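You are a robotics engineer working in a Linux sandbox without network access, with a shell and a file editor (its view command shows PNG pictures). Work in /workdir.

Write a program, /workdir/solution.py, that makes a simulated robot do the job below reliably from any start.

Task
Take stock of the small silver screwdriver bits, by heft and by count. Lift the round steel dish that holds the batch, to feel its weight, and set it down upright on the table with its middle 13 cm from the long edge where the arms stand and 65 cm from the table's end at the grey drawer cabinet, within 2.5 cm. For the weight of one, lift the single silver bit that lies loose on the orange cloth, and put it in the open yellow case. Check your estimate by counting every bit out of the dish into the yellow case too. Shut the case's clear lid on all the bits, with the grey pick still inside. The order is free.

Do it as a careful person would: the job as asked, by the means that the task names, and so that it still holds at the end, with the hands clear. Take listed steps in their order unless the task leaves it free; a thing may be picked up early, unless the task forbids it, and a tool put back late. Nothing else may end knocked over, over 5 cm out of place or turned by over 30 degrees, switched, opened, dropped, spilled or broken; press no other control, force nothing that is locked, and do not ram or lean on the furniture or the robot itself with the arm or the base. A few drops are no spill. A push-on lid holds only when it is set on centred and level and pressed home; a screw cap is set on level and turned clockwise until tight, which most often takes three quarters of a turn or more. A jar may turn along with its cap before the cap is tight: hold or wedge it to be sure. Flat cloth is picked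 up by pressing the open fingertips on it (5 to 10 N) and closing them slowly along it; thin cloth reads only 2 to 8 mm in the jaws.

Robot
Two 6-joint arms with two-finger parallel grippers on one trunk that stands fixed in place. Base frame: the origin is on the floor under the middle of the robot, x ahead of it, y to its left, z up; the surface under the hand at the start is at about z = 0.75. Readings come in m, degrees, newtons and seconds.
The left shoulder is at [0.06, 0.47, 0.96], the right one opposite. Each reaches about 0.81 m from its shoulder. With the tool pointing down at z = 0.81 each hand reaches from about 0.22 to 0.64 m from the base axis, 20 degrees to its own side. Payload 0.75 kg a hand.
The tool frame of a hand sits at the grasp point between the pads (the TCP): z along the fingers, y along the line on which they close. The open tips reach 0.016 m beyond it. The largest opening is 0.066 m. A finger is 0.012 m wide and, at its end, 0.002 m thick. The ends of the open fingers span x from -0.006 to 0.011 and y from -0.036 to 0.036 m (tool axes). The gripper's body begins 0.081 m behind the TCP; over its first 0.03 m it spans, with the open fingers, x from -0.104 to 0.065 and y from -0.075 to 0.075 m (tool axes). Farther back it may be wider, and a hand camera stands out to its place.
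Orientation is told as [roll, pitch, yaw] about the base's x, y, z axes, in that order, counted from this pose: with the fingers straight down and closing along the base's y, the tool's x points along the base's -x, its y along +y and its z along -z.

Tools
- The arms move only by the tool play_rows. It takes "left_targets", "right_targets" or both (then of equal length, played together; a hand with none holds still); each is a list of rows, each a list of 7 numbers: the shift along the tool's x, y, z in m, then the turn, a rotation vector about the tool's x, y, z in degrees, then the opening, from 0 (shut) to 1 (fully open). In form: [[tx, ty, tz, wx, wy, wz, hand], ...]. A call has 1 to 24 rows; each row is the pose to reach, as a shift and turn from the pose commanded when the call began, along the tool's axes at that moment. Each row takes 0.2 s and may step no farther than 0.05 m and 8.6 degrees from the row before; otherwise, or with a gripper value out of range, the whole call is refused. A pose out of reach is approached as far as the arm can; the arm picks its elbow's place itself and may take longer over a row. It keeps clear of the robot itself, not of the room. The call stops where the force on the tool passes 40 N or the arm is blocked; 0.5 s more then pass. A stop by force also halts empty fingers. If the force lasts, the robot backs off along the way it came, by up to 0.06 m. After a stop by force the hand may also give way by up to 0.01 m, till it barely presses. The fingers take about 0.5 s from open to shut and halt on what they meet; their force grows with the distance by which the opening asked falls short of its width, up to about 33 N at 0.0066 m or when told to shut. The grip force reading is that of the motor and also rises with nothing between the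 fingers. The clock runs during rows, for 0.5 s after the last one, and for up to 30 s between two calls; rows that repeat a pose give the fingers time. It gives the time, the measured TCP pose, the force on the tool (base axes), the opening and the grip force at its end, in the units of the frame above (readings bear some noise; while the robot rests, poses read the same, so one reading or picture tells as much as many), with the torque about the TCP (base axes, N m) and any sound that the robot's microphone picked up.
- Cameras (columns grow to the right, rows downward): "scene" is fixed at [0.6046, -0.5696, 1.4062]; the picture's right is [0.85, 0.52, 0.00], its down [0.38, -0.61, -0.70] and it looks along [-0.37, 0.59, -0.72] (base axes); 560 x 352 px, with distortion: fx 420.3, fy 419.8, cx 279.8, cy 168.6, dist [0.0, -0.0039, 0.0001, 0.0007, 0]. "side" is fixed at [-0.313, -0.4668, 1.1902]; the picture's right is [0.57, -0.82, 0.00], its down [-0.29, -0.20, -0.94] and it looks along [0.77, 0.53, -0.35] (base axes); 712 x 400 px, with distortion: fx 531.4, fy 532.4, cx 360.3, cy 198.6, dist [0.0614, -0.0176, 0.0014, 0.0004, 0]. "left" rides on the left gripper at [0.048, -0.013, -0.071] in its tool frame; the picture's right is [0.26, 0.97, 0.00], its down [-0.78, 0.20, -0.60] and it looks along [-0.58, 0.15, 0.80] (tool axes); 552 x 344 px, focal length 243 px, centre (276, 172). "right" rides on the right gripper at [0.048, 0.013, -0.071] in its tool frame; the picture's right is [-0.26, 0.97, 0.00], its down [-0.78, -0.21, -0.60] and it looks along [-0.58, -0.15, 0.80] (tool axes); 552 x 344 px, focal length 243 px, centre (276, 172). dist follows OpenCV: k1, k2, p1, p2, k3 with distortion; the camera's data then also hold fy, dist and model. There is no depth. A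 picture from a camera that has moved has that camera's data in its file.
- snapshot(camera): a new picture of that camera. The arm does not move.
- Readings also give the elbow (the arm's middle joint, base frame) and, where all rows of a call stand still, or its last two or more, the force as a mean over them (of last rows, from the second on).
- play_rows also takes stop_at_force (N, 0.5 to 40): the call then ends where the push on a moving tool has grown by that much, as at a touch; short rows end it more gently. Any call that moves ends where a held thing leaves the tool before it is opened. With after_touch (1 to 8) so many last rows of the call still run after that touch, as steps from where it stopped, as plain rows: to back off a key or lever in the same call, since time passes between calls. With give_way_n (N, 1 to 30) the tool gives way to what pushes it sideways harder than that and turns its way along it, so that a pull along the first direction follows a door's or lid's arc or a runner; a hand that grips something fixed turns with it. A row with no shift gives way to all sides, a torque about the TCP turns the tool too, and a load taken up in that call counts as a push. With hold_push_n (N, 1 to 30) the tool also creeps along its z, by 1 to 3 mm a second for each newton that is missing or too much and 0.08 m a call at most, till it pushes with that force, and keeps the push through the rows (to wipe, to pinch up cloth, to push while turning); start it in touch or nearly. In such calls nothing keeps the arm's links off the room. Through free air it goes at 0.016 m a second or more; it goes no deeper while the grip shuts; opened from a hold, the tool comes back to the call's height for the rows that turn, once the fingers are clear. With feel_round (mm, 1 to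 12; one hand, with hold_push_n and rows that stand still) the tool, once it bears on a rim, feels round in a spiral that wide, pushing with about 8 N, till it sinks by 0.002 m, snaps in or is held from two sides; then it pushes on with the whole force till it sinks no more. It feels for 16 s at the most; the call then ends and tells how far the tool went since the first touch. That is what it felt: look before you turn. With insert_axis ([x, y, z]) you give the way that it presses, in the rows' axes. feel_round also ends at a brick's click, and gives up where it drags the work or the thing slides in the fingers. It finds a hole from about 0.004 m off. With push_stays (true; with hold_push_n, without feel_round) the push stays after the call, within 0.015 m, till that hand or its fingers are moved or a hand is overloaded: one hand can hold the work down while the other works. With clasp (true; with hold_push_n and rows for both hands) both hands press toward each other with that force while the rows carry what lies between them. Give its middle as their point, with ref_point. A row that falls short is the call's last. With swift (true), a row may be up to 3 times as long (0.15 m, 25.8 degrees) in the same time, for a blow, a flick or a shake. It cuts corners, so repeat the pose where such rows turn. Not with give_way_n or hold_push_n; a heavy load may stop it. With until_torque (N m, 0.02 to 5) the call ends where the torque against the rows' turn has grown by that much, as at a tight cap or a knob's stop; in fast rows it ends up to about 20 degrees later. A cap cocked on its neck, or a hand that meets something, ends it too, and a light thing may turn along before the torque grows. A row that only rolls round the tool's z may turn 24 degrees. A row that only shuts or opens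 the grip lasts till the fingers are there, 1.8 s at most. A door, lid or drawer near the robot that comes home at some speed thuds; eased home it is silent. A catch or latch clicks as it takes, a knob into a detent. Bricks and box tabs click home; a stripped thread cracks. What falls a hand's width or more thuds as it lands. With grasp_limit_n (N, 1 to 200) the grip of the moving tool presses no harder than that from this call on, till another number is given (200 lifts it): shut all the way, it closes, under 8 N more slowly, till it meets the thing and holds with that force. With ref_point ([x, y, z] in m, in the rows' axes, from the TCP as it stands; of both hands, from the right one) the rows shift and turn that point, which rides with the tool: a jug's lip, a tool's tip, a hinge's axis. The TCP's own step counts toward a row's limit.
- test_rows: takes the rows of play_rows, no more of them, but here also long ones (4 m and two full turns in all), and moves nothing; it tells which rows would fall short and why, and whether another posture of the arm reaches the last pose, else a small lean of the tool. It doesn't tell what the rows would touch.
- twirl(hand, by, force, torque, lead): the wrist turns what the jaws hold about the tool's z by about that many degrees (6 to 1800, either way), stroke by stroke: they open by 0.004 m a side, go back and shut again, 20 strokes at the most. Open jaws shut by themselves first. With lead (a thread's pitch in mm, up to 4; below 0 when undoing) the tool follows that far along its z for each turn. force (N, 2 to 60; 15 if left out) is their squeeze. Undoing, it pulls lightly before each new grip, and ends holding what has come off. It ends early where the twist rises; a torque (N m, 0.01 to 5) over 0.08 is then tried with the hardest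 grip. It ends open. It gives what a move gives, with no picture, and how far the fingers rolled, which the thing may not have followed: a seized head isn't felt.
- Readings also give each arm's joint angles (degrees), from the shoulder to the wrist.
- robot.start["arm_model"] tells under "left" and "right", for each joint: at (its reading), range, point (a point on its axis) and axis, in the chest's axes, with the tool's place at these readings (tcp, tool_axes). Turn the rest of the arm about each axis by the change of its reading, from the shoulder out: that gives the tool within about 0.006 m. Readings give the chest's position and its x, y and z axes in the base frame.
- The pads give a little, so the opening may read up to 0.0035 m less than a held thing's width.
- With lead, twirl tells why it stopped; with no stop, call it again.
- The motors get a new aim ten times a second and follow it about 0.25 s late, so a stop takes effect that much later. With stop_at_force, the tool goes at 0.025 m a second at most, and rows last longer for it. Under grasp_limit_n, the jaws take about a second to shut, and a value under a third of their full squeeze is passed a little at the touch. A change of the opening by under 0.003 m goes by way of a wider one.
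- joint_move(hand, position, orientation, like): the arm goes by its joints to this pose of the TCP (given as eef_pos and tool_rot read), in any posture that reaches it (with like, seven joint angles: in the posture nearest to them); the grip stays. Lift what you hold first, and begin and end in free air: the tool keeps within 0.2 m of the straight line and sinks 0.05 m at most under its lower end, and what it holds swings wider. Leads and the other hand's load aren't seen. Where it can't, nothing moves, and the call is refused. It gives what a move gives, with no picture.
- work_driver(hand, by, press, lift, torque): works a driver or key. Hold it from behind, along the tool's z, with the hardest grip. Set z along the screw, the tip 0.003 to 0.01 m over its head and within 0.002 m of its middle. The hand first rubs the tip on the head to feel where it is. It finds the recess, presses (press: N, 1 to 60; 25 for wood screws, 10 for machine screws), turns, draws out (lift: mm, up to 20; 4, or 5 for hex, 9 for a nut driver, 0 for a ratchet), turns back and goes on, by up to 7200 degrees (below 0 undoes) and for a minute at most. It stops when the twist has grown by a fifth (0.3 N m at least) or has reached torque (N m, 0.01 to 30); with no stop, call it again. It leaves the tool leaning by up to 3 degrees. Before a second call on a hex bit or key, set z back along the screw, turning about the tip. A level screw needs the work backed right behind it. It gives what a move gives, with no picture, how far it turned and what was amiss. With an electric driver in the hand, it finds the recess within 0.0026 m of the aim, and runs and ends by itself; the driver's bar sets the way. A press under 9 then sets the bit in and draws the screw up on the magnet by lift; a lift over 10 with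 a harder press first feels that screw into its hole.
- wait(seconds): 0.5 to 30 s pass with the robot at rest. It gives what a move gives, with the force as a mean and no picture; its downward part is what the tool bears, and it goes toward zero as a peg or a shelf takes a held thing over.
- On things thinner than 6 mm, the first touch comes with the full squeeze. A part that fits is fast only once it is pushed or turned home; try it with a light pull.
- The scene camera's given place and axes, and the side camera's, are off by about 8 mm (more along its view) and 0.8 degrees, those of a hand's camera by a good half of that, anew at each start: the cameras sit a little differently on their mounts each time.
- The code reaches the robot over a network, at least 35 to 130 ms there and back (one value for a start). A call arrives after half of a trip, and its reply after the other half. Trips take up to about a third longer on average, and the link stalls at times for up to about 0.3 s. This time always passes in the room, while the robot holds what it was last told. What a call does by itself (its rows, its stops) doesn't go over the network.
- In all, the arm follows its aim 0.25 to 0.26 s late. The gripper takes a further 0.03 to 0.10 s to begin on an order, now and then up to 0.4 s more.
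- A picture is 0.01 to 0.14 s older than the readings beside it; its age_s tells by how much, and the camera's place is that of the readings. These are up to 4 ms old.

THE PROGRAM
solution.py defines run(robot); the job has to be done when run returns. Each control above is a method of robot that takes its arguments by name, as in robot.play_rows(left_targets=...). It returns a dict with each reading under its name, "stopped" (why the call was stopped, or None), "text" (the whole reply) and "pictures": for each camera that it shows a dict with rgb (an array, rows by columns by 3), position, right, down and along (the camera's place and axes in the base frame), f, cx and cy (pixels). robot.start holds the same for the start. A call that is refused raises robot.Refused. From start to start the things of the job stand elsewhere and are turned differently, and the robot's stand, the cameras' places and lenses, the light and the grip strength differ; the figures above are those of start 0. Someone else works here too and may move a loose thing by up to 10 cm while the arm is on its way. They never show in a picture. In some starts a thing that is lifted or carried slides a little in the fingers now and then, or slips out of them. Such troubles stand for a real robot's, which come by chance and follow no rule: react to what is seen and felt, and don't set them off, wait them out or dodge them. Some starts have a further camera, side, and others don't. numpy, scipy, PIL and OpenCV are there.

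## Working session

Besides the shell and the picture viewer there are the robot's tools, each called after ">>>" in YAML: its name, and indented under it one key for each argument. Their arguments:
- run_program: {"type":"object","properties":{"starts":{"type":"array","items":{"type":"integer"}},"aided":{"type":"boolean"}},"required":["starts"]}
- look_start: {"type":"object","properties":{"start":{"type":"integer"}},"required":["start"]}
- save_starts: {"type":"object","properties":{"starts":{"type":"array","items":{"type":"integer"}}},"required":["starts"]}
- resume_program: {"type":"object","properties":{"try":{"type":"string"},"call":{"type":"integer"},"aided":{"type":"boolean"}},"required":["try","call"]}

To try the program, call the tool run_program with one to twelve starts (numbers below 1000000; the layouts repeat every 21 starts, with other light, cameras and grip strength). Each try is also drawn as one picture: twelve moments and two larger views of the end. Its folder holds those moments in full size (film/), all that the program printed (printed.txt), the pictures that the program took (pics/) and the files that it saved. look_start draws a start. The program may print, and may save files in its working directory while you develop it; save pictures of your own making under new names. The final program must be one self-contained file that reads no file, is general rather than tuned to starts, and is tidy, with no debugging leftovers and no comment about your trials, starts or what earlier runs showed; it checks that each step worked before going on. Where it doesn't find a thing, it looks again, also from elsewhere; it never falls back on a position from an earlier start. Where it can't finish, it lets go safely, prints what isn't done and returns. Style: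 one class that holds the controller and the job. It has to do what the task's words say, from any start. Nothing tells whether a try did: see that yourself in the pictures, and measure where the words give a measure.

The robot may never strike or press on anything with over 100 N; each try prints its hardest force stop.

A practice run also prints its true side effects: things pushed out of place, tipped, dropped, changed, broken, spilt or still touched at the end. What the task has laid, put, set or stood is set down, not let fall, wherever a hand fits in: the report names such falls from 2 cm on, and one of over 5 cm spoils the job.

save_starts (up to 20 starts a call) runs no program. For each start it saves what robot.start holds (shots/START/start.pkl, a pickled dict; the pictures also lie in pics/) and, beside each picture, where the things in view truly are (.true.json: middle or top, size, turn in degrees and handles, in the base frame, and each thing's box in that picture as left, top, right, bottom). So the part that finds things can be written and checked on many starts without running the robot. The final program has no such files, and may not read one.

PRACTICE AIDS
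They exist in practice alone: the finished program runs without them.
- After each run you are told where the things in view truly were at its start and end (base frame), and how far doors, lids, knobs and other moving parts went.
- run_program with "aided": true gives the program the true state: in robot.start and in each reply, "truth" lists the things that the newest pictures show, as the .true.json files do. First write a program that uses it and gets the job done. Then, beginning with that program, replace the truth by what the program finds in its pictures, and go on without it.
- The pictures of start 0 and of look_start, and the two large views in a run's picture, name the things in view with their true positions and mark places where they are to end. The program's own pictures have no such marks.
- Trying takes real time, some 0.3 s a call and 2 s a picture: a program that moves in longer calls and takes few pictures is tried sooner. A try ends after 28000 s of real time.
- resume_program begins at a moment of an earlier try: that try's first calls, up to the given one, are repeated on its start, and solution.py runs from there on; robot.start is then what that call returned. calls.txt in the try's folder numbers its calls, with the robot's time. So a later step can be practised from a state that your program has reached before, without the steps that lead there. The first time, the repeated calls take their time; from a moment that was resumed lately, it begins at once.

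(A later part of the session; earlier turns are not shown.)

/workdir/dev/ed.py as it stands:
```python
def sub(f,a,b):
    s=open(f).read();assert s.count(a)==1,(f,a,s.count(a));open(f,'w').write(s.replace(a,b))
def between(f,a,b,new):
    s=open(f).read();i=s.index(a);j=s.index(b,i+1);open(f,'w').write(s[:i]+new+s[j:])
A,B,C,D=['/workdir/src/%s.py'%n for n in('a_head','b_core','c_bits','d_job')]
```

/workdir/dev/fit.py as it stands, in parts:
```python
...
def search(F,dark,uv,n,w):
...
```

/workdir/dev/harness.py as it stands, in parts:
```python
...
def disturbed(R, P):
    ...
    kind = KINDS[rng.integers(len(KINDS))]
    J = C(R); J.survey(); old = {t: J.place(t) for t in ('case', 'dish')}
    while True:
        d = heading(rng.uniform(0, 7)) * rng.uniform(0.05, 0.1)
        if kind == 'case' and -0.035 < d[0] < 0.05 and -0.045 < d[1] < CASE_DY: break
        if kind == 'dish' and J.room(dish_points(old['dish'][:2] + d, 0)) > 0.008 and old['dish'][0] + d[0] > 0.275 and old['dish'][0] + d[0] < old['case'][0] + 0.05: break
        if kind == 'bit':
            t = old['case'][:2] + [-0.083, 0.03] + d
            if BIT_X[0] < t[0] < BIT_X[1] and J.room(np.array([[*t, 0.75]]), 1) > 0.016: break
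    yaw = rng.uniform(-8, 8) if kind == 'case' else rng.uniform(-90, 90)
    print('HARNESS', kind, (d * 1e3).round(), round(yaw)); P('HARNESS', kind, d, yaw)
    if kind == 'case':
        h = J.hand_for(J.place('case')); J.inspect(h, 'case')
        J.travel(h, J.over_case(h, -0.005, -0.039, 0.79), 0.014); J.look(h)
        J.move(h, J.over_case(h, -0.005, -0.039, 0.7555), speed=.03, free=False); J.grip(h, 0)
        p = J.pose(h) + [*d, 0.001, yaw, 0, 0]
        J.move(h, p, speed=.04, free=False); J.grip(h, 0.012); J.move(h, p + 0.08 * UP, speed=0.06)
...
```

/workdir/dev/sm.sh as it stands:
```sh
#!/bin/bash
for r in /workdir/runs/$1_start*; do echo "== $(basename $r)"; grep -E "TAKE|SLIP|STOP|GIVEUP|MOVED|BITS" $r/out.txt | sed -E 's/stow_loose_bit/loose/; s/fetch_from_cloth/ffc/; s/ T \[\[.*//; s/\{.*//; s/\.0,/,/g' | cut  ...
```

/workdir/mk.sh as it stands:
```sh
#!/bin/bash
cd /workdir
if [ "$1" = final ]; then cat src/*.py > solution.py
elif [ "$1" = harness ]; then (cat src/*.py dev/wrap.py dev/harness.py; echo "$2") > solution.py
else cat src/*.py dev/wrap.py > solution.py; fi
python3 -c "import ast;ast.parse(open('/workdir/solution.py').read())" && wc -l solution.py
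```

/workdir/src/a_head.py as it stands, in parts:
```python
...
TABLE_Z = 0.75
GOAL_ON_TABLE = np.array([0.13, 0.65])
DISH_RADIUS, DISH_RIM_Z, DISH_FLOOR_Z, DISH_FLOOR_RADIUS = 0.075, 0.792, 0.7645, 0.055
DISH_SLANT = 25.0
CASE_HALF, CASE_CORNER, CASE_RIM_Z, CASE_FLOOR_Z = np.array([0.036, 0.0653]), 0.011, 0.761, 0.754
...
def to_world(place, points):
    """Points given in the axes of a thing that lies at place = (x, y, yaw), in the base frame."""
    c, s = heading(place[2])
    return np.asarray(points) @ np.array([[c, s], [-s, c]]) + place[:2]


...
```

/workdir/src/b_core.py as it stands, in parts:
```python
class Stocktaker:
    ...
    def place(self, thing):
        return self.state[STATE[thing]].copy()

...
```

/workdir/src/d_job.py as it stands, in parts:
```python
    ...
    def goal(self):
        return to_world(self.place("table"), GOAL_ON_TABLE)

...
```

>>> run_program:
  starts: [64,65,66,67,68,69,70,71,72,73,74,75]

```text
start 64: the program ran to its end; ended at 290 s after 170 calls; force stops 0; side effects: none; picture: runs/022_start64/film.png
truly, at the start (base frame, m): steel parts dish middle [0.38, -0.15, 0.771], turned -90.0 degrees; driver bit middle [0.316, 0.07, 0.752], turned -90.0 degrees; yellow bit case middle [0.399, 0.04, 0.756], turned -90.0 degrees; driver bit middle [0.396, -0.135, 0.766], turned -90.0 degrees; driver bit middle [0.366, -0.165, 0.766], turned -90.0 degrees; bit case lid middle [0.465, 0.04, 0.786], turned to 125.3 degrees (shut 0.0, open 180.0); plastic opening pick middle [0.393, 0.081, 0.755], turned -90.0 degrees; blue parts tray middle [0.62, -0.17, 0.759], turned -87.0 degrees; dusting brush middle [0.644, -0.369, 0.754], turned -6.0 degrees; hair dryer cord middle [0.626, 0.208, 0.756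]
truly, at the end (base frame, m): steel parts dish middle [0.367, 0.202, 0.771], turned -87.0 degrees; driver bit middle [0.382, 0.015, 0.756], turned 6.0 degrees; yellow bit case middle [0.389, 0.042, 0.756], turned -88.0 degrees; driver bit middle [0.377, -0.008, 0.756], turned 2.0 degrees; driver bit middle [0.408, -0.011, 0.756], turned 2.0 degrees; bit case lid middle [0.39, 0.042, 0.766], turned to -0.0 degrees (shut 0.0, open 180.0); plastic opening pick middle [0.382, 0.082, 0.755], turned -87.0 degrees; dusting brush middle [0.644, -0.369, 0.754], turned -6.0 degrees
truly, parts that move: bit case lid turns from 0 (shut) to 180 (open) degrees: 125.3 at the start, -0 to 126.2 on the way, -0 at the end; socket box switch turns from -12 (shut) to 12 (open) degrees: 12 at the start, 12 to 12 on the way, 12 at the end
One bit weighs 0.6 N; the joints tell no finer than about 1 N.
The dish with its batch weighs about 2.7 N.
By count the batch is 2 bits; 3 bits in all are seen in the case.

start 65: the program ran to its end; ended at 266 s after 156 calls; force stops 0; side effects: none; picture: runs/022_start65/film.png
truly, at the start (base frame, m): steel parts dish middle [0.33, -0.15, 0.771], turned -90.0 degrees; orange work table top [0.64, 0.472, 0.75], turned -90.0 degrees; driver bit middle [0.266, 0.07, 0.752], turned -90.0 degrees; yellow bit case middle [0.349, 0.04, 0.756], turned -90.0 degrees; driver bit middle [0.346, -0.135, 0.766], turned -90.0 degrees; driver bit middle [0.316, -0.165, 0.766], turned -90.0 degrees; bit case lid middle [0.415, 0.04, 0.786], turned to 125.3 degrees (shut 0.0, open 180.0); plastic opening pick middle [0.343, 0.081, 0.755], turned -90.0 degrees; blue parts tray middle [0.57, -0.17, 0.759], turned -87.0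 degrees; hair dryer cord middle [0.576, 0.208, 0.756]; dusting brush middle [0.594, -0.369, 0.754], turned -6.0 degrees
truly, at the end (base frame, m): steel parts dish middle [0.309, 0.199, 0.771], turned -96.0 degrees; orange work table top [0.64, 0.472, 0.75], turned -90.0 degrees; driver bit middle [0.336, 0.016, 0.756], turned 0.0 degrees; yellow bit case middle [0.347, 0.042, 0.756], turned -90.0 degrees; driver bit middle [0.365, -0.01, 0.756], turned 0.0 degrees; driver bit middle [0.335, -0.006, 0.756], turned 0.0 degrees; bit case lid middle [0.348, 0.042, 0.766], turned to 0.1 degrees (shut 0.0, open 180.0); dusting brush middle [0.594, -0.369, 0.754], turned -6.0 degrees; plastic opening pick middle [0.341, 0.083, 0.755], turned -90.0 degrees; hair dryer cord middle [0.576, 0.208, 0.756]; hair dryer middle [0.595, 0.631, 0.792], turned -99.0 degrees
truly, parts that move: bit case lid turns from 0 (shut) to 180 (open) degrees: 125.3 at the start, 0.1 to 125.4 on the way, 0.1 at the end; dryer heat switch slides from 0 (shut) to 9 (open) mm: -0 at the start, -0 to -0 on the way, -0 at the end; socket box switch turns from -12 (shut) to 12 (open) degrees: 12 at the start, 12 to 12 on the way, 12 at the end
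One bit weighs 0.0 N; the joints tell no finer than about 1 N.
The dish with its batch weighs about 1.7 N.
By count the batch is 2 bits; 3 bits in all are seen in the case.

start 66: the program ran to its end; ended at 391 s after 229 calls; force stops 0; side effects: none; picture: runs/022_start66/film.png
truly, at the start (base frame, m): steel parts dish middle [0.38, -0.25, 0.771], turned -90.0 degrees; orange work table top [0.69, 0.373, 0.75], turned -90.0 degrees; driver bit middle [0.316, -0.03, 0.752], turned -90.0 degrees; yellow bit case middle [0.399, -0.06, 0.756], turned -90.0 degrees; driver bit middle [0.396, -0.235, 0.766], turned -90.0 degrees; driver bit middle [0.366, -0.265, 0.766], turned -90.0 degrees; bit case lid middle [0.465, -0.06, 0.786], turned to 125.3 degrees (shut 0.0, open 180.0); plastic opening pick middle [0.393, -0.019, 0.755], turned -90.0 degrees; blue parts tray middle [0.62, -0.27, 0.759], turned -87.0 degrees; hair dryer cord middle [0.626, 0.108, 0.756]; dusting brush middle [0.644, -0.469, 0.754], turned -6.0 degrees
truly, at the end (base frame, m): steel parts dish middle [0.372, 0.103, 0.771], turned -100.0 degrees; orange work table top [0.69, 0.373, 0.75], turned -90.0 degrees; driver bit middle [0.381, -0.09, 0.756], turned 179.0 degrees; yellow bit case middle [0.397, -0.061, 0.756], turned -92.0 degrees; driver bit middle [0.381, -0.113, 0.756], turned 177.0 degrees; driver bit middle [0.409, -0.115, 0.756], turned 178.0 degrees; bit case lid middle [0.398, -0.061, 0.766], turned to 0.0 degrees (shut 0.0, open 180.0); dryer heat switch middle [0.599, 0.487, 0.798], slid to -0.0 (shut 0.0, open 0.009); dryer power switch middle [0.626, 0.483, 0.808], slid to -0.0 (shut 0.0, open 0.009); dusting brush middle [0.644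, -0.469, 0.754], turned -6.0 degrees; blue parts tray middle [0.62, -0.27, 0.759], turned -87.0 degrees
truly, parts that move: bit case lid turns from 0 (shut) to 180 (open) degrees: 125.3 at the start, 0 to 125.9 on the way, 0 at the end; dryer heat switch slides from 0 (shut) to 9 (open) mm: -0 at the start, -0 to -0 on the way, -0 at the end; dryer power switch slides from 0 (shut) to 9 (open) mm: -0 at the start, -0 to -0 on the way, -0 at the end; socket box switch turns from -12 (shut) to 12 (open) degrees: 12 at the start, 12 to 12 on the way, 12 at the end
One bit weighs 0.0 N; the joints tell no finer than about 1 N.
The dish with its batch weighs about 2.7 N.
By count the batch is 2 bits; 3 bits in all are seen in the case.

start 67: the program ran to its end; ended at 264 s after 152 calls; force stops 0; side effects: none; picture: runs/022_start67/film.png
truly, at the start (base frame, m): steel parts dish middle [0.38, -0.1, 0.771], turned -90.0 degrees; orange work table top [0.69, 0.523, 0.75], turned -90.0 degrees; driver bit middle [0.316, 0.12, 0.752], turned -90.0 degrees; yellow bit case middle [0.399, 0.09, 0.756], turned -90.0 degrees; driver bit middle [0.396, -0.085, 0.766], turned -90.0 degrees; driver bit middle [0.366, -0.115, 0.766], turned -90.0 degrees; bit case lid middle [0.465, 0.09, 0.786], turned to 125.3 degrees (shut 0.0, open 180.0); plastic opening pick middle [0.393, 0.131, 0.755], turned -90.0 degrees; hair dryer cord middle [0.626, 0.258, 0.756]
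truly, at the end (base frame, m): steel parts dish middle [0.369, 0.252, 0.771], turned -83.0 degrees; orange work table top [0.69, 0.523, 0.75], turned -90.0 degrees; driver bit middle [0.387, 0.061, 0.756], turned 1.0 degrees; yellow bit case middle [0.397, 0.087, 0.756], turned -89.0 degrees; driver bit middle [0.388, 0.039, 0.756], turned 1.0 degrees; driver bit middle [0.416, 0.034, 0.756], turned -1.0 degrees; bit case lid middle [0.398, 0.087, 0.766], turned to 0.0 degrees (shut 0.0, open 180.0); plastic opening pick middle [0.391, 0.13, 0.755], turned -89.0 degrees; dryer heat switch middle [0.599, 0.637, 0.798], slid to -0.0 (shut 0.0, open 0.009); dryer power switch middle [0.626, 0.633, 0.808], slid to -0.0 (shut 0.0, open 0.009); hair dryer cord middle [0.626, 0.258, 0.756]
truly, parts that move: bit case lid turns from 0 (shut) to 180 (open) degrees: 125.3 at the start, 0 to 125.4 on the way, 0 at the end; dryer heat switch slides from 0 (shut) to 9 (open) mm: -0 at the start, -0 to -0 on the way, -0 at the end; dryer power switch slides from 0 (shut) to 9 (open) mm: -0 at the start, -0 to -0 on the way, -0 at the end; socket box switch turns from -12 (shut) to 12 (open) degrees: 12 at the start, 12 to 12 on the way, 12 at the end
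One bit weighs 0.3 N; the joints tell no finer than about 1 N.
The dish with its batch weighs about 2.9 N.
By count the batch is 2 bits; 3 bits in all are seen in the case.

start 68: the program ran to its end; ended at 287 s after 171 calls; force stops 0; side effects: none; picture: runs/022_start68/film.png
truly, at the start (base frame, m): steel parts dish middle [0.33, -0.15, 0.771], turned -90.0 degrees; driver bit middle [0.266, 0.07, 0.752], turned -90.0 degrees; yellow bit case middle [0.349, 0.04, 0.756], turned -90.0 degrees; driver bit middle [0.346, -0.135, 0.766], turned -90.0 degrees; driver bit middle [0.316, -0.165, 0.766], turned -90.0 degrees; bit case lid middle [0.415, 0.04, 0.786], turned to 125.3 degrees (shut 0.0, open 180.0); plastic opening pick middle [0.343, 0.081, 0.755], turned -90.0 degrees; hair dryer cord middle [0.576, 0.208, 0.756]; blue parts tray middle [0.57, -0.17, 0.759], turned -87.0 degrees; dusting brush middle [0.594, -0.369, 0.754], turned -6.0 degrees
truly, at the end (base frame, m): steel parts dish middle [0.321, 0.204, 0.771], turned -82.0 degrees; driver bit middle [0.337, 0.016, 0.756], turned 0.0 degrees; yellow bit case middle [0.347, 0.042, 0.756], turned -90.0 degrees; driver bit middle [0.367, -0.01, 0.756], turned -1.0 degrees; driver bit middle [0.338, -0.007, 0.756], turned -1.0 degrees; bit case lid middle [0.348, 0.042, 0.766], turned to 0.1 degrees (shut 0.0, open 180.0); dusting brush middle [0.594, -0.369, 0.754], turned -6.0 degrees; plastic opening pick middle [0.341, 0.083, 0.755], turned -90.0 degrees; hair dryer cord middle [0.576, 0.208, 0.756]; hair dryer middle [0.595, 0.631, 0.792], turned -99.0 degrees
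truly, parts that move: bit case lid turns from 0 (shut) to 180 (open) degrees: 125.3 at the start, 0.1 to 125.9 on the way, 0.1 at the end; dryer heat switch slides from 0 (shut) to 9 (open) mm: -0 at the start, -0 to -0 on the way, -0 at the end; socket box switch turns from -12 (shut) to 12 (open) degrees: 12 at the start, 12 to 12 on the way, 12 at the end
One bit weighs 0.0 N; the joints tell no finer than about 1 N.
The dish with its batch weighs about 2.2 N.
By count the batch is 2 bits; 3 bits in all are seen in the case.

start 69: the program ran to its end; ended at 264 s after 155 calls; force stops 0; side effects: none; picture: runs/022_start69/film.png
truly, at the start (base frame, m): steel parts dish middle [0.33, -0.15, 0.771], turned -90.0 degrees; driver bit middle [0.266, 0.07, 0.752], turned -90.0 degrees; yellow bit case middle [0.349, 0.04, 0.756], turned -90.0 degrees; driver bit middle [0.346, -0.135, 0.766], turned -90.0 degrees; driver bit middle [0.316, -0.165, 0.766], turned -90.0 degrees; bit case lid middle [0.415, 0.04, 0.786], turned to 125.3 degrees (shut 0.0, open 180.0); plastic opening pick middle [0.343, 0.081, 0.755], turned -90.0 degrees; hair dryer cord middle [0.576, 0.208, 0.756]; blue parts tray middle [0.57, -0.17, 0.759], turned -87.0 degrees
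truly, at the end (base frame, m): steel parts dish middle [0.308, 0.198, 0.771], turned -96.0 degrees; driver bit middle [0.334, 0.015, 0.756], turned 1.0 degrees; yellow bit case middle [0.346, 0.044, 0.756], turned -89.0 degrees; driver bit middle [0.339, -0.005, 0.756], turned 3.0 degrees; driver bit middle [0.367, -0.009, 0.756], turned -2.0 degrees; bit case lid middle [0.347, 0.044, 0.766], turned to 0.0 degrees (shut 0.0, open 180.0); dusting brush middle [0.594, -0.369, 0.754], turned -6.0 degrees; plastic opening pick middle [0.339, 0.084, 0.755], turned -89.0 degrees; hair dryer cord middle [0.576, 0.208, 0.756]; hair dryer middle [0.595, 0.631, 0.792], turned -99.0 degrees
truly, parts that move: bit case lid turns from 0 (shut) to 180 (open) degrees: 125.3 at the start, 0 to 126.1 on the way, 0 at the end; dryer heat switch slides from 0 (shut) to 9 (open) mm: -0 at the start, -0 to -0 on the way, -0 at the end; socket box switch turns from -12 (shut) to 12 (open) degrees: 12 at the start, 12 to 12 on the way, 12 at the end
One bit weighs 0.5 N; the joints tell no finer than about 1 N.
The dish with its batch weighs about 3.0 N.
By count the batch is 2 bits; 3 bits in all are seen in the case.

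start 70: the program ran to its end; ended at 279 s after 172 calls; force stops 0; side effects: none; picture: runs/022_start70/film.png
truly, at the start (base frame, m): steel parts dish middle [0.33, -0.15, 0.771], turned -90.0 degrees; driver bit middle [0.266, 0.07, 0.752], turned -90.0 degrees; yellow bit case middle [0.349, 0.04, 0.756], turned -90.0 degrees; driver bit middle [0.346, -0.135, 0.766], turned -90.0 degrees; driver bit middle [0.316, -0.165, 0.766], turned -90.0 degrees; bit case lid middle [0.415, 0.04, 0.786], turned to 125.3 degrees (shut 0.0, open 180.0); plastic opening pick middle [0.343, 0.081, 0.755], turned -90.0 degrees; hair dryer cord middle [0.576, 0.208, 0.756]; blue parts tray middle [0.57, -0.17, 0.759], turned -87.0 degrees
truly, at the end (base frame, m): steel parts dish middle [0.309, 0.198, 0.771], turned -96.0 degrees; driver bit middle [0.337, 0.01, 0.756], turned -2.0 degrees; yellow bit case middle [0.348, 0.038, 0.756], turned -89.0 degrees; driver bit middle [0.335, -0.012, 0.756], turned 0.0 degrees; driver bit middle [0.366, -0.015, 0.756], turned 0.0 degrees; bit case lid middle [0.349, 0.038, 0.766], turned to 0.0 degrees (shut 0.0, open 180.0); dusting brush middle [0.594, -0.369, 0.754], turned -6.0 degrees; plastic opening pick middle [0.341, 0.08, 0.755], turned -89.0 degrees; hair dryer middle [0.595, 0.631, 0.792], turned -99.0 degrees; hair dryer cord middle [0.576, 0.208, 0.756]
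truly, parts that move: bit case lid turns from 0 (shut) to 180 (open) degrees: 125.3 at the start, 0 to 125.4 on the way, 0 at the end; dryer heat switch slides from 0 (shut) to 9 (open) mm: -0 at the start, -0 to -0 on the way, -0 at the end; socket box switch turns from -12 (shut) to 12 (open) degrees: 12 at the start, 12 to 12 on the way, 12 at the end
One bit weighs 0.2 N; the joints tell no finer than about 1 N.
The dish with its batch weighs about 2.4 N.
By count the batch is 2 bits; 3 bits in all are seen in the case.

start 71: the program ran to its end; ended at 302 s after 183 calls; force stops 1, the hardest at 40 N; side effects: none; picture: runs/022_start71/film.png
truly, at the start (base frame, m): steel parts dish middle [0.33, -0.1, 0.771], turned -90.0 degrees; orange work table top [0.64, 0.522, 0.75], turned -90.0 degrees; driver bit middle [0.266, 0.12, 0.752], turned -90.0 degrees; yellow bit case middle [0.349, 0.09, 0.756], turned -90.0 degrees; driver bit middle [0.346, -0.085, 0.766], turned -90.0 degrees; driver bit middle [0.316, -0.115, 0.766], turned -90.0 degrees; bit case lid middle [0.415, 0.09, 0.786], turned to 125.3 degrees (shut 0.0, open 180.0); plastic opening pick middle [0.343, 0.131, 0.755], turned -90.0 degrees; blue parts tray middle [0.57, -0.12, 0.759], turned -87.0 degrees; hair dryer cord middle [0.576, 0.258, 0.756]; dusting brush middle [0.594, -0.319, 0.754], turned -6.0 degrees
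truly, at the end (base frame, m): steel parts dish middle [0.321, 0.256, 0.771], turned -82.0 degrees; driver bit middle [0.341, 0.063, 0.756], turned -2.0 degrees; yellow bit case middle [0.35, 0.088, 0.756], turned -90.0 degrees; driver bit middle [0.341, 0.04, 0.756], turned 2.0 degrees; driver bit middle [0.366, 0.033, 0.756], turned 1.0 degrees; bit case lid middle [0.351, 0.088, 0.766], turned to 0.0 degrees (shut 0.0, open 180.0); plastic opening pick middle [0.343, 0.13, 0.755], turned -90.0 degrees; hair dryer cord middle [0.576, 0.258, 0.756]; dusting brush middle [0.594, -0.319, 0.754], turned -6.0 degrees
truly, parts that move: bit case lid turns from 0 (shut) to 180 (open) degrees: 125.3 at the start, 0 to 125.3 on the way, 0 at the end; dryer heat switch slides from 0 (shut) to 9 (open) mm: -0 at the start, -0 to -0 on the way, -0 at the end; socket box switch turns from -12 (shut) to 12 (open) degrees: 12 at the start, 12 to 12 on the way, 12 at the end
One bit weighs 0.0 N; the joints tell no finer than about 1 N.
The dish with its batch weighs about 3.2 N.
By count the batch is 2 bits; 3 bits in all are seen in the case.

start 72: the program ran to its end; ended at 265 s after 155 calls; force stops 0; side effects: none; picture: runs/022_start72/film.png
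truly, at the start (base frame, m): steel parts dish middle [0.33, -0.15, 0.771], turned -90.0 degrees; orange work table top [0.64, 0.472, 0.75], turned -90.0 degrees; driver bit middle [0.266, 0.07, 0.752], turned -90.0 degrees; yellow bit case middle [0.349, 0.04, 0.756], turned -90.0 degrees; driver bit middle [0.346, -0.135, 0.766], turned -90.0 degrees; driver bit middle [0.316, -0.165, 0.766], turned -90.0 degrees; bit case lid middle [0.415, 0.04, 0.786], turned to 125.3 degrees (shut 0.0, open 180.0); plastic opening pick middle [0.343, 0.081, 0.755], turned -90.0 degrees; blue parts tray middle [0.57, -0.17, 0.759], turned -87.0 degrees; hair dryer cord middle [0.576, 0.208, 0.756]
truly, at the end (base frame, m): steel parts dish middle [0.313, 0.207, 0.771], turned -87.0 degrees; orange work table top [0.64, 0.472, 0.75], turned -90.0 degrees; driver bit middle [0.337, 0.011, 0.756], turned 3.0 degrees; yellow bit case middle [0.346, 0.038, 0.756], turned -88.0 degrees; driver bit middle [0.36, -0.014, 0.756], turned 1.0 degrees; driver bit middle [0.339, -0.011, 0.756], turned 5.0 degrees; bit case lid middle [0.347, 0.038, 0.766], turned to -0.0 degrees (shut 0.0, open 180.0); dusting brush middle [0.594, -0.369, 0.754], turned -6.0 degrees; plastic opening pick middle [0.338, 0.079, 0.755], turned -88.0 degrees; hair dryer cord middle [0.576, 0.208, 0.756]; hair dryer middle [0.595, 0.631, 0.792], turned -99.0 degrees
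truly, parts that move: bit case lid turns from 0 (shut) to 180 (open) degrees: 125.3 at the start, -0 to 126 on the way, -0 at the end; dryer heat switch slides from 0 (shut) to 9 (open) mm: -0 at the start, -0 to -0 on the way, -0 at the end; dryer power switch slides from 0 (shut) to 9 (open) mm: -0 at the start, -0 to -0 on the way, -0 at the end; socket box switch turns from -12 (shut) to 12 (open) degrees: 12 at the start, 12 to 12 on the way, 12 at the end
One bit weighs 0.1 N; the joints tell no finer than about 1 N.
The dish with its batch weighs about 2.5 N.
By count the batch is 2 bits; 3 bits in all are seen in the case.

start 73: the program ran to its end; ended at 256 s after 155 calls; force stops 0; side effects: none; picture: runs/022_start73/film.png
truly, at the start (base frame, m): steel parts dish middle [0.33, -0.1, 0.771], turned -90.0 degrees; driver bit middle [0.266, 0.12, 0.752], turned -90.0 degrees; yellow bit case middle [0.349, 0.09, 0.756], turned -90.0 degrees; driver bit middle [0.346, -0.085, 0.766], turned -90.0 degrees; driver bit middle [0.316, -0.115, 0.766], turned -90.0 degrees; bit case lid middle [0.415, 0.09, 0.786], turned to 125.3 degrees (shut 0.0, open 180.0); plastic opening pick middle [0.343, 0.131, 0.755], turned -90.0 degrees; blue parts tray middle [0.57, -0.12, 0.759], turned -87.0 degrees; hair dryer cord middle [0.576, 0.258, 0.756]; dusting brush middle [0.594, -0.319, 0.754], turned -6.0 degrees
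truly, at the end (base frame, m): steel parts dish middle [0.321, 0.251, 0.771], turned -85.0 degrees; driver bit middle [0.338, 0.062, 0.756], turned 0.0 degrees; yellow bit case middle [0.348, 0.089, 0.756], turned -90.0 degrees; driver bit middle [0.34, 0.042, 0.756], turned 1.0 degrees; driver bit middle [0.367, 0.035, 0.756], turned 0.0 degrees; bit case lid middle [0.349, 0.089, 0.766], turned to 0.0 degrees (shut 0.0, open 180.0); plastic opening pick middle [0.342, 0.131, 0.755], turned -90.0 degrees; hair dryer cord middle [0.576, 0.258, 0.756]; dusting brush middle [0.594, -0.319, 0.754], turned -6.0 degrees
truly, parts that move: bit case lid turns from 0 (shut) to 180 (open) degrees: 125.3 at the start, 0 to 125.7 on the way, 0 at the end; dryer heat switch slides from 0 (shut) to 9 (open) mm: -0 at the start, -0 to -0 on the way, -0 at the end; dryer power switch slides from 0 (shut) to 9 (open) mm: -0 at the start, -0 to -0 on the way, -0 at the end; socket box switch turns from -12 (shut) to 12 (open) degrees: 12 at the start, 12 to 12 on the way, 12 at the end
One bit weighs 0.0 N; the joints tell no finer than about 1 N.
The dish with its batch weighs about 2.5 N.
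By count the batch is 2 bits; 3 bits in all are seen in the case.

start 74: the program ran to its end; ended at 255 s after 155 calls; force stops 0; side effects: none; picture: runs/022_start74/film.png
truly, at the start (base frame, m): steel parts dish middle [0.33, -0.1, 0.771], turned -90.0 degrees; driver bit middle [0.266, 0.12, 0.752], turned -90.0 degrees; yellow bit case middle [0.349, 0.09, 0.756], turned -90.0 degrees; driver bit middle [0.346, -0.085, 0.766], turned -90.0 degrees; driver bit middle [0.316, -0.115, 0.766], turned -90.0 degrees; bit case lid middle [0.415, 0.09, 0.786], turned to 125.3 degrees (shut 0.0, open 180.0); hair dryer cord middle [0.576, 0.258, 0.756]; plastic opening pick middle [0.343, 0.131, 0.755], turned -90.0 degrees; slim disc drive middle [0.73, 0.444, 0.777], turned -94.0 degrees; dryer heat switch middle [0.549, 0.637, 0.798], slid to -0.0 (shut 0.0, open 0.009); dryer power switch middle [0.576, 0.633, 0.808], slid to -0.0 (shut 0.0, open 0.009); blue parts tray middle [0.57, -0.12, 0.759], turned -87.0 degrees
truly, at the end (base frame, m): steel parts dish middle [0.321, 0.251, 0.771], turned -86.0 degrees; driver bit middle [0.338, 0.063, 0.756], turned 0.0 degrees; yellow bit case middle [0.348, 0.091, 0.756], turned -90.0 degrees; driver bit middle [0.335, 0.045, 0.756], turned -1.0 degrees; driver bit middle [0.363, 0.038, 0.756], turned 0.0 degrees; bit case lid middle [0.349, 0.091, 0.766], turned to 0.0 degrees (shut 0.0, open 180.0); plastic opening pick middle [0.342, 0.133, 0.755], turned -90.0 degrees; dusting brush middle [0.594, -0.319, 0.754], turned -6.0 degrees; hair dryer cord middle [0.576, 0.258, 0.756]
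truly, parts that move: bit case lid turns from 0 (shut) to 180 (open) degrees: 125.3 at the start, 0 to 125.6 on the way, 0 at the end; dryer heat switch slides from 0 (shut) to 9 (open) mm: -0 at the start, -0 to -0 on the way, -0 at the end; dryer power switch slides from 0 (shut) to 9 (open) mm: -0 at the start, -0 to -0 on the way, -0 at the end; socket box switch turns from -12 (shut) to 12 (open) degrees: 12 at the start, 12 to 12 on the way, 12 at the end
One bit weighs 0.2 N; the joints tell no finer than about 1 N.
The dish with its batch weighs about 2.8 N.
By count the batch is 2 bits; 3 bits in all are seen in the case.

start 75: the program ran to its end; ended at 265 s after 162 calls; force stops 0; side effects: none; picture: runs/022_start75/film.png
truly, at the start (base frame, m): steel parts dish middle [0.33, -0.15, 0.771], turned -90.0 degrees; driver bit middle [0.266, 0.07, 0.752], turned -90.0 degrees; yellow bit case middle [0.349, 0.04, 0.756], turned -90.0 degrees; driver bit middle [0.346, -0.135, 0.766], turned -90.0 degrees; driver bit middle [0.316, -0.165, 0.766], turned -90.0 degrees; bit case lid middle [0.415, 0.04, 0.786], turned to 125.3 degrees (shut 0.0, open 180.0); plastic opening pick middle [0.343, 0.081, 0.755], turned -90.0 degrees; hair dryer cord middle [0.576, 0.208, 0.756]; blue parts tray middle [0.57, -0.17, 0.759], turned -87.0 degrees
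truly, at the end (base frame, m): steel parts dish middle [0.315, 0.204, 0.771], turned -86.0 degrees; orange work table top [0.64, 0.472, 0.75], turned -90.0 degrees; driver bit middle [0.338, 0.016, 0.756], turned 1.0 degrees; yellow bit case middle [0.348, 0.043, 0.756], turned -89.0 degrees; driver bit middle [0.368, -0.009, 0.756], turned 0.0 degrees; driver bit middle [0.337, -0.006, 0.756], turned 1.0 degrees; bit case lid middle [0.349, 0.043, 0.766], turned to 0.0 degrees (shut 0.0, open 180.0); dusting brush middle [0.594, -0.369, 0.754], turned -6.0 degrees; plastic opening pick middle [0.341, 0.084, 0.755], turned -89.0 degrees; hair dryer cord middle [0.576, 0.208, 0.756]; hair dryer middle [0.595, 0.631, 0.792], turned -99.0 degrees
truly, parts that move: bit case lid turns from 0 (shut) to 180 (open) degrees: 125.3 at the start, 0 to 125.5 on the way, 0 at the end; dryer heat switch slides from 0 (shut) to 9 (open) mm: -0 at the start, -0 to -0 on the way, -0 at the end; dryer power switch slides from 0 (shut) to 9 (open) mm: -0 at the start, -0 to -0 on the way, -0 at the end; socket box switch turns from -12 (shut) to 12 (open) degrees: 12 at the start, 12 to 12 on the way, 12 at the end
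One bit weighs 0.3 N; the joints tell no finer than about 1 N.
The dish with its batch weighs about 3.0 N.
By count the batch is 2 bits; 3 bits in all are seen in the case.
```

```bash
cd /workdir && grep -B4 -A3 -E "STOP" runs/022_start71/out.txt | cut -c1-230; echo; dev/sm.sh 022 130 | awk '/start66/,/start67/'; for s in 65 69 70; do echo == $s; grep -E "place_dish.*LOOK" runs/022_start$s/out.txt | tail -4 | cut -c1-200; done
```

```text
120 count_out/ferry/pick/touch_down l t 200.5 to [308.8, 244.9, 774.6] [-75.0, 0.0, 0.0] err [-1.0, 2.0, -2.5] gap 0.0175 Fz -10.2  
121 count_out/ferry/pick/touch_down l t 201.5 to [308.8, 244.9, 768.6] [-75.0, 0.0, 0.0] err [-0.0, 1.1, 0.0] gap 0.0175 Fz 5.6  
122 count_out/ferry/pick/touch_down l t 202.5 to [308.8, 244.9, 764.6] [-75.0, 0.0, 0.0] err [-1.1, -2.7, 1.4] gap 0.0175 Fz 5.0  
123 count_out/ferry/pick/touch_down l t 203.5 to [308.8, 244.9, 763.6] [-75.0, 0.0, 0.0] err [0.3, -2.2, 1.2] gap 0.0173 Fz 8.4  
   STOP 124 stopped in row 1 (left hand): the force on the tool passed its limit at 40 N (the readings are from after the stop); the commanded pose is now the measured one 0]] stops so far: 1, the hardest at 40 N stopped in row 1 
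   TAKE True 0.003
126 count_out/ferry/pick l t 206.5 to [308.8, 244.9, 803.0] [-75.0, 0.0, 0.0] err [0.5, -0.2, -2.4] gap 0.003 Fz -10.0 HOLD top 0.803 
127 count_out/ferry/put_in_case/travel l t 210.2 to [367.3, 35.1, 786.0] [0.0, 0.0, 0.0] err [-2.6, 0.4, -3.0] gap 0.003 Fz 2.5 HOLD top 0.803 

== 022_start66
5 survey r LOOK  dish [378.1, -246.5] MOVED 
6 survey l LOOK  case [384.9, -57.3] 0.7 MOVED 
   BITS loose/ffc [] T []
   BITS loose/ffc [] T []
   BITS loose/ffc [] T []
   BITS loose/ffc [(308, -21, 90, 0.35)] T []
   BITS loose/ffc/ferry/pick/line_up [] T []
   BITS loose/ffc [] T []
   BITS loose/ffc [] T []
   BITS loose/ffc [] T []
   BITS loose/ffc [] T []
   BITS loose/ffc [(326, 76, 98, 0.52)] T []
   BITS loose/ffc/ferry/pick/line_up [(325, 78, 98, 0.27)] T []
   TAKE False 0.0
   BITS loose/ffc [(327, 77, 98, 0.22)] T []
   BITS loose/ffc/ferry/pick/line_up [(327, 81, 98, 0.29)] T []
   TAKE True 0.0028
   BITS loose/ffc/ferry [(-15, -29, 0, 0.53)] T []
   TAKE True 0.0035
   BITS count_out [(399.3, -227, 75, 0.4), (363.3, -251, 82, 0.37)] T []
   BITS count_out/ferry/pick/line_up [(363.1, -249.1, 82, 0.33), (399.1, -227.1, 82, 0.29), (428.1, -221.1, 105, 0.09)] T []
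   TAKE True 0.003
   BITS count_out/ferry [(-14, -52, 0, 0.56), (-14, -29, 0, 0.52)] T []
   BITS count_out [(363.4, -250.3, 82, 0.38), (426.4, -217.3, 112, 0.09)] T []
   BITS count_out/ferry/pick/line_up [(363.5, -249.4, 82, 0.28), (426.5, -254.4, 68, 0.1)] T []
   TAKE True 0.003
   BITS count_out/ferry [(-14, -53, 0, 0.56), (15, -54, 0, 0.56), (-15, -30, 0, 0.53)] T []
   BITS count_out [(426.7, -216.9, 112, 0.09)] T []
   BITS count_out/ferry/pick/line_up [] T []
   BITS count_out [(426.7, -217, 112, 0.1)] T []
   BITS count_out/ferry/pick/line_up [] T []
   BITS count_out [] T []
   TAKE True 0.0023
== 022_start67
== 65
148 place_dish/inspect/look_at l LOOK  dish [303.3, 200.6] 
150 place_dish/inspect/look_at l LOOK  dish [303.4, 200.7] 
152 place_dish/inspect/look_at l LOOK  dish [303.4, 200.6] 
154 place_dish/look_at_goal l LOOK  dish [303.1, 200.7] ('table', [182.9, -447.4], 0.3, ['case', 'dish', 'edge', 'end'])
== 69
147 place_dish/inspect/look_at l LOOK  dish [304.5, 195.1] 
149 place_dish/inspect/look_at l LOOK  dish [304.6, 195.1] 
151 place_dish/inspect/look_at l LOOK  dish [304.5, 195.2] 
153 place_dish/look_at_goal l LOOK  dish [304.2, 195.3] ('table', [180.4, -450.2], -0.1, ['case', 'dish', 'edge', 'end'])
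== 70
164 place_dish/inspect/look_at l LOOK  dish [304.5, 195.2] 
166 place_dish/inspect/look_at l LOOK  dish [304.6, 195.2] 
168 place_dish/inspect/look_at l LOOK  dish [304.5, 195.2] 
170 place_dish/look_at_goal l LOOK  dish [304.3, 195.3] ('table', [175.6, -451.5], -0.4, ['case', 'dish', 'edge', 'end'])
```

```bash
cd /workdir && python3 - <<'E'
import re,numpy as np
T={64:(-3,2),65:(-11,-1),66:(2,3),67:(-1,2),68:(1,4),69:(-12,-2),70:(-11,-2),71:(1,6),72:(-7,7),73:(1,1),74:(1,1),75:(-5,4)}
for s,t in T.items():
    L=open(f'runs/022_start{s}/out.txt').read().splitlines()
    l=[x for x in L if 'place_dish/look_at_goal' in x and 'LOOK' in x][-1]
    d=np.array(eval(re.search(r'dish (\[.*?\])',l).group(1)));m=re.search(r"'table', (\[.*?\]), (\S+),",l);c=np.array(eval(m.group(1)));a=np.radians(float(m.group(2)))
    g=c+np.array([[np.cos(a),-np.sin(a)],[np.sin(a),np.cos(a)]])@[130,650]
    car=[x for x in L if 'carry_dish' in x and ' to [' in x]
    print(s,'true',t,'est',(d-g).round(1),'bias',(np.array(t)-(d-g)).round(1),car[-1].split()[1:3],len([x for x in L if 'carry_dish/take' in x or ('TAKE' in x)]))
E
grep -E "heft_dish" runs/022_start69/out.txt | cut -c1-190 | tail -22
```

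```text
64 true (-3, 2) est [ 2.1 -2. ] bias [-5.1  4. ] ['heft_dish/carry_dish', 'l'] 4
65 true (-11, -1) est [-6.4 -2.6] bias [-4.6  1.6] ['heft_dish/carry_dish', 'l'] 4
66 true (2, 3) est [6.8 3. ] bias [-4.8 -0. ] ['place_dish/carry_dish', 'r'] 6
67 true (-1, 2) est [4.  1.6] bias [-5.   0.4] ['heft_dish/carry_dish', 'l'] 4
68 true (1, 4) est [4.9 3. ] bias [-3.9  1. ] ['heft_dish/carry_dish', 'l'] 4
69 true (-12, -2) est [-7.3 -4.3] bias [-4.7  2.3] ['heft_dish/carry_dish', 'l'] 4
70 true (-11, -2) est [-5.8 -2.3] bias [-5.2  0.3] ['heft_dish/carry_dish', 'l'] 4
71 true (1, 6) est [4.8 5.9] bias [-3.8  0.1] ['heft_dish/carry_dish', 'l'] 4
72 true (-7, 7) est [-1.   5.3] bias [-6.   1.7] ['heft_dish/carry_dish', 'l'] 4
73 true (1, 1) est [5.5 2. ] bias [-4.5 -1. ] ['heft_dish/carry_dish', 'l'] 4
74 true (1, 1) est [ 6.6 -0.8] bias [-5.6  1.8] ['heft_dish/carry_dish', 'l'] 4
75 true (-5, 4) est [-0.3  3.1] bias [-4.7  0.9] ['heft_dish/carry_dish', 'l'] 4
50 heft_dish/look_at_goal/travel l t 87.1 to [290.0, 200.3, 970.0] [0.0, 0.0, 25.0] err [1.0, -2.0, 2.0] gap 0.066 Fz -0.7  
51 heft_dish/look_at_goal l LOOK  ('table', [180.5, -449.9], 0.1, ['case', 'dish', 'edge', 'end'])
52 heft_dish/carry_dish/travel l t 90.4 to [311.3, -38.7, 873.6] [7.0, -25.0, 0.0] err [-0.1, 3.1, -5.4] gap 0.066 Fz 2.9  
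53 heft_dish/carry_dish l LOOK  case [344.6, 37.0] 0.7 dish [324.9, -151.3] 
54 heft_dish/carry_dish/travel l t 92.8 to [314.4, -65.2, 819.2] [7.0, -25.0, 0.0] err [1.2, -1.8, 3.0] gap 0.066 Fz 2.7  
55 heft_dish/carry_dish l LOOK  case [345.1, 37.2] 0.7 dish [325.1, -152.0] 
56 heft_dish/carry_dish/weigh l t 95.3 to [315.3, -67.0, 834.2] [7.0, -25.0, 0.0] err [0.2, 1.6, -4.6] gap 0.066 Fz -8.8  
57 heft_dish/carry_dish/weigh l t 97.1 to [315.3, -67.0, 822.2] [7.0, -25.0, 0.0] err [-1.6, 0.8, 1.7] gap 0.066 Fz 6.5  
58 heft_dish/carry_dish l t 98.3 to [315.6, -74.3, 801.1] [7.0, -25.0, 0.0] err [0.8, 0.5, 0.1] gap 0.03 Fz 3.3  
59 heft_dish/carry_dish l t 100.0 to [317.2, -86.9, 773.9] [7.0, -25.0, 0.0] err [0.5, -0.7, -0.5] gap 0.03 Fz 5.2  
61 heft_dish/carry_dish l t 102.9 to [317.2, -86.9, 815.9] [7.0, -25.0, 0.0] err [-2.5, 3.6, -13.8] gap 0.0024 Fz -12.8 HOLD top 0.816 
62 heft_dish/carry_dish l t 104.1 to [317.2, -86.9, 829.9] [7.0, -25.0, 0.0] err [1.5, 0.1, 0.9] gap 0.0024 Fz -12.5 HOLD top 0.830 
63 heft_dish/carry_dish/weigh l t 106.0 to [318.6, -86.9, 842.8] [7.0, -25.0, -0.0] err [-0.6, 0.6, 0.9] gap 0.0024 Fz -12.5 HOLD top 0.843 
64 heft_dish/carry_dish/weigh l t 108.0 to [318.6, -86.9, 830.8] [7.0, -25.0, -0.0] err [-0.0, 1.3, 2.6] gap 0.0024 Fz 4.4 HOLD top 0.831 
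66 heft_dish/carry_dish l t 115.7 to [301.8, 265.3, 815.9] [7.0, -25.0, 0.0] err [5.7, -5.2, 6.9] gap 0.0024 Fz -11.5 HOLD top 0.816 
67 heft_dish/carry_dish l t 117.1 to [301.8, 265.3, 791.9] [7.0, -25.0, 0.0] err [1.2, -1.4, 1.1] gap 0.0024 Fz 5.5 HOLD top 0.792 
68 heft_dish/carry_dish l t 118.8 to [301.8, 265.3, 771.9] [7.0, -25.0, 0.0] err [0.6, -1.6, 0.9] gap 0.0024 Fz 2.9 HOLD top 0.772 
70 heft_dish/carry_dish l t 121.8 to [298.8, 288.5, 826.7] [7.0, -25.0, 1.0] err [1.4, -0.7, 3.7] gap 0.0253 Fz -9.7  
```

```bash
cd /workdir && python3 - <<'E'
exec(open('dev/ed.py').read())
sub(A,"GOAL_ON_TABLE = np.array([0.13, 0.65])\n","GOAL_ON_TABLE = np.array([0.13, 0.65])\nCLOTH_OVERHANG = np.array([0.005, 0.0])\n")
sub(D,'to_world(self.place("table"), GOAL_ON_TABLE)','to_world(self.place("table"), CLOTH_OVERHANG + GOAL_ON_TABLE)')
sub('dev/harness.py','1) > 0.016: break','1) > 0.015: break')
E
./mk.sh harness "KINDS, SALT, CASE_DY, BIT_X = ('bit',), 11, 0.02, (0.203, 0.5)"
```

```text
1378 solution.py
```

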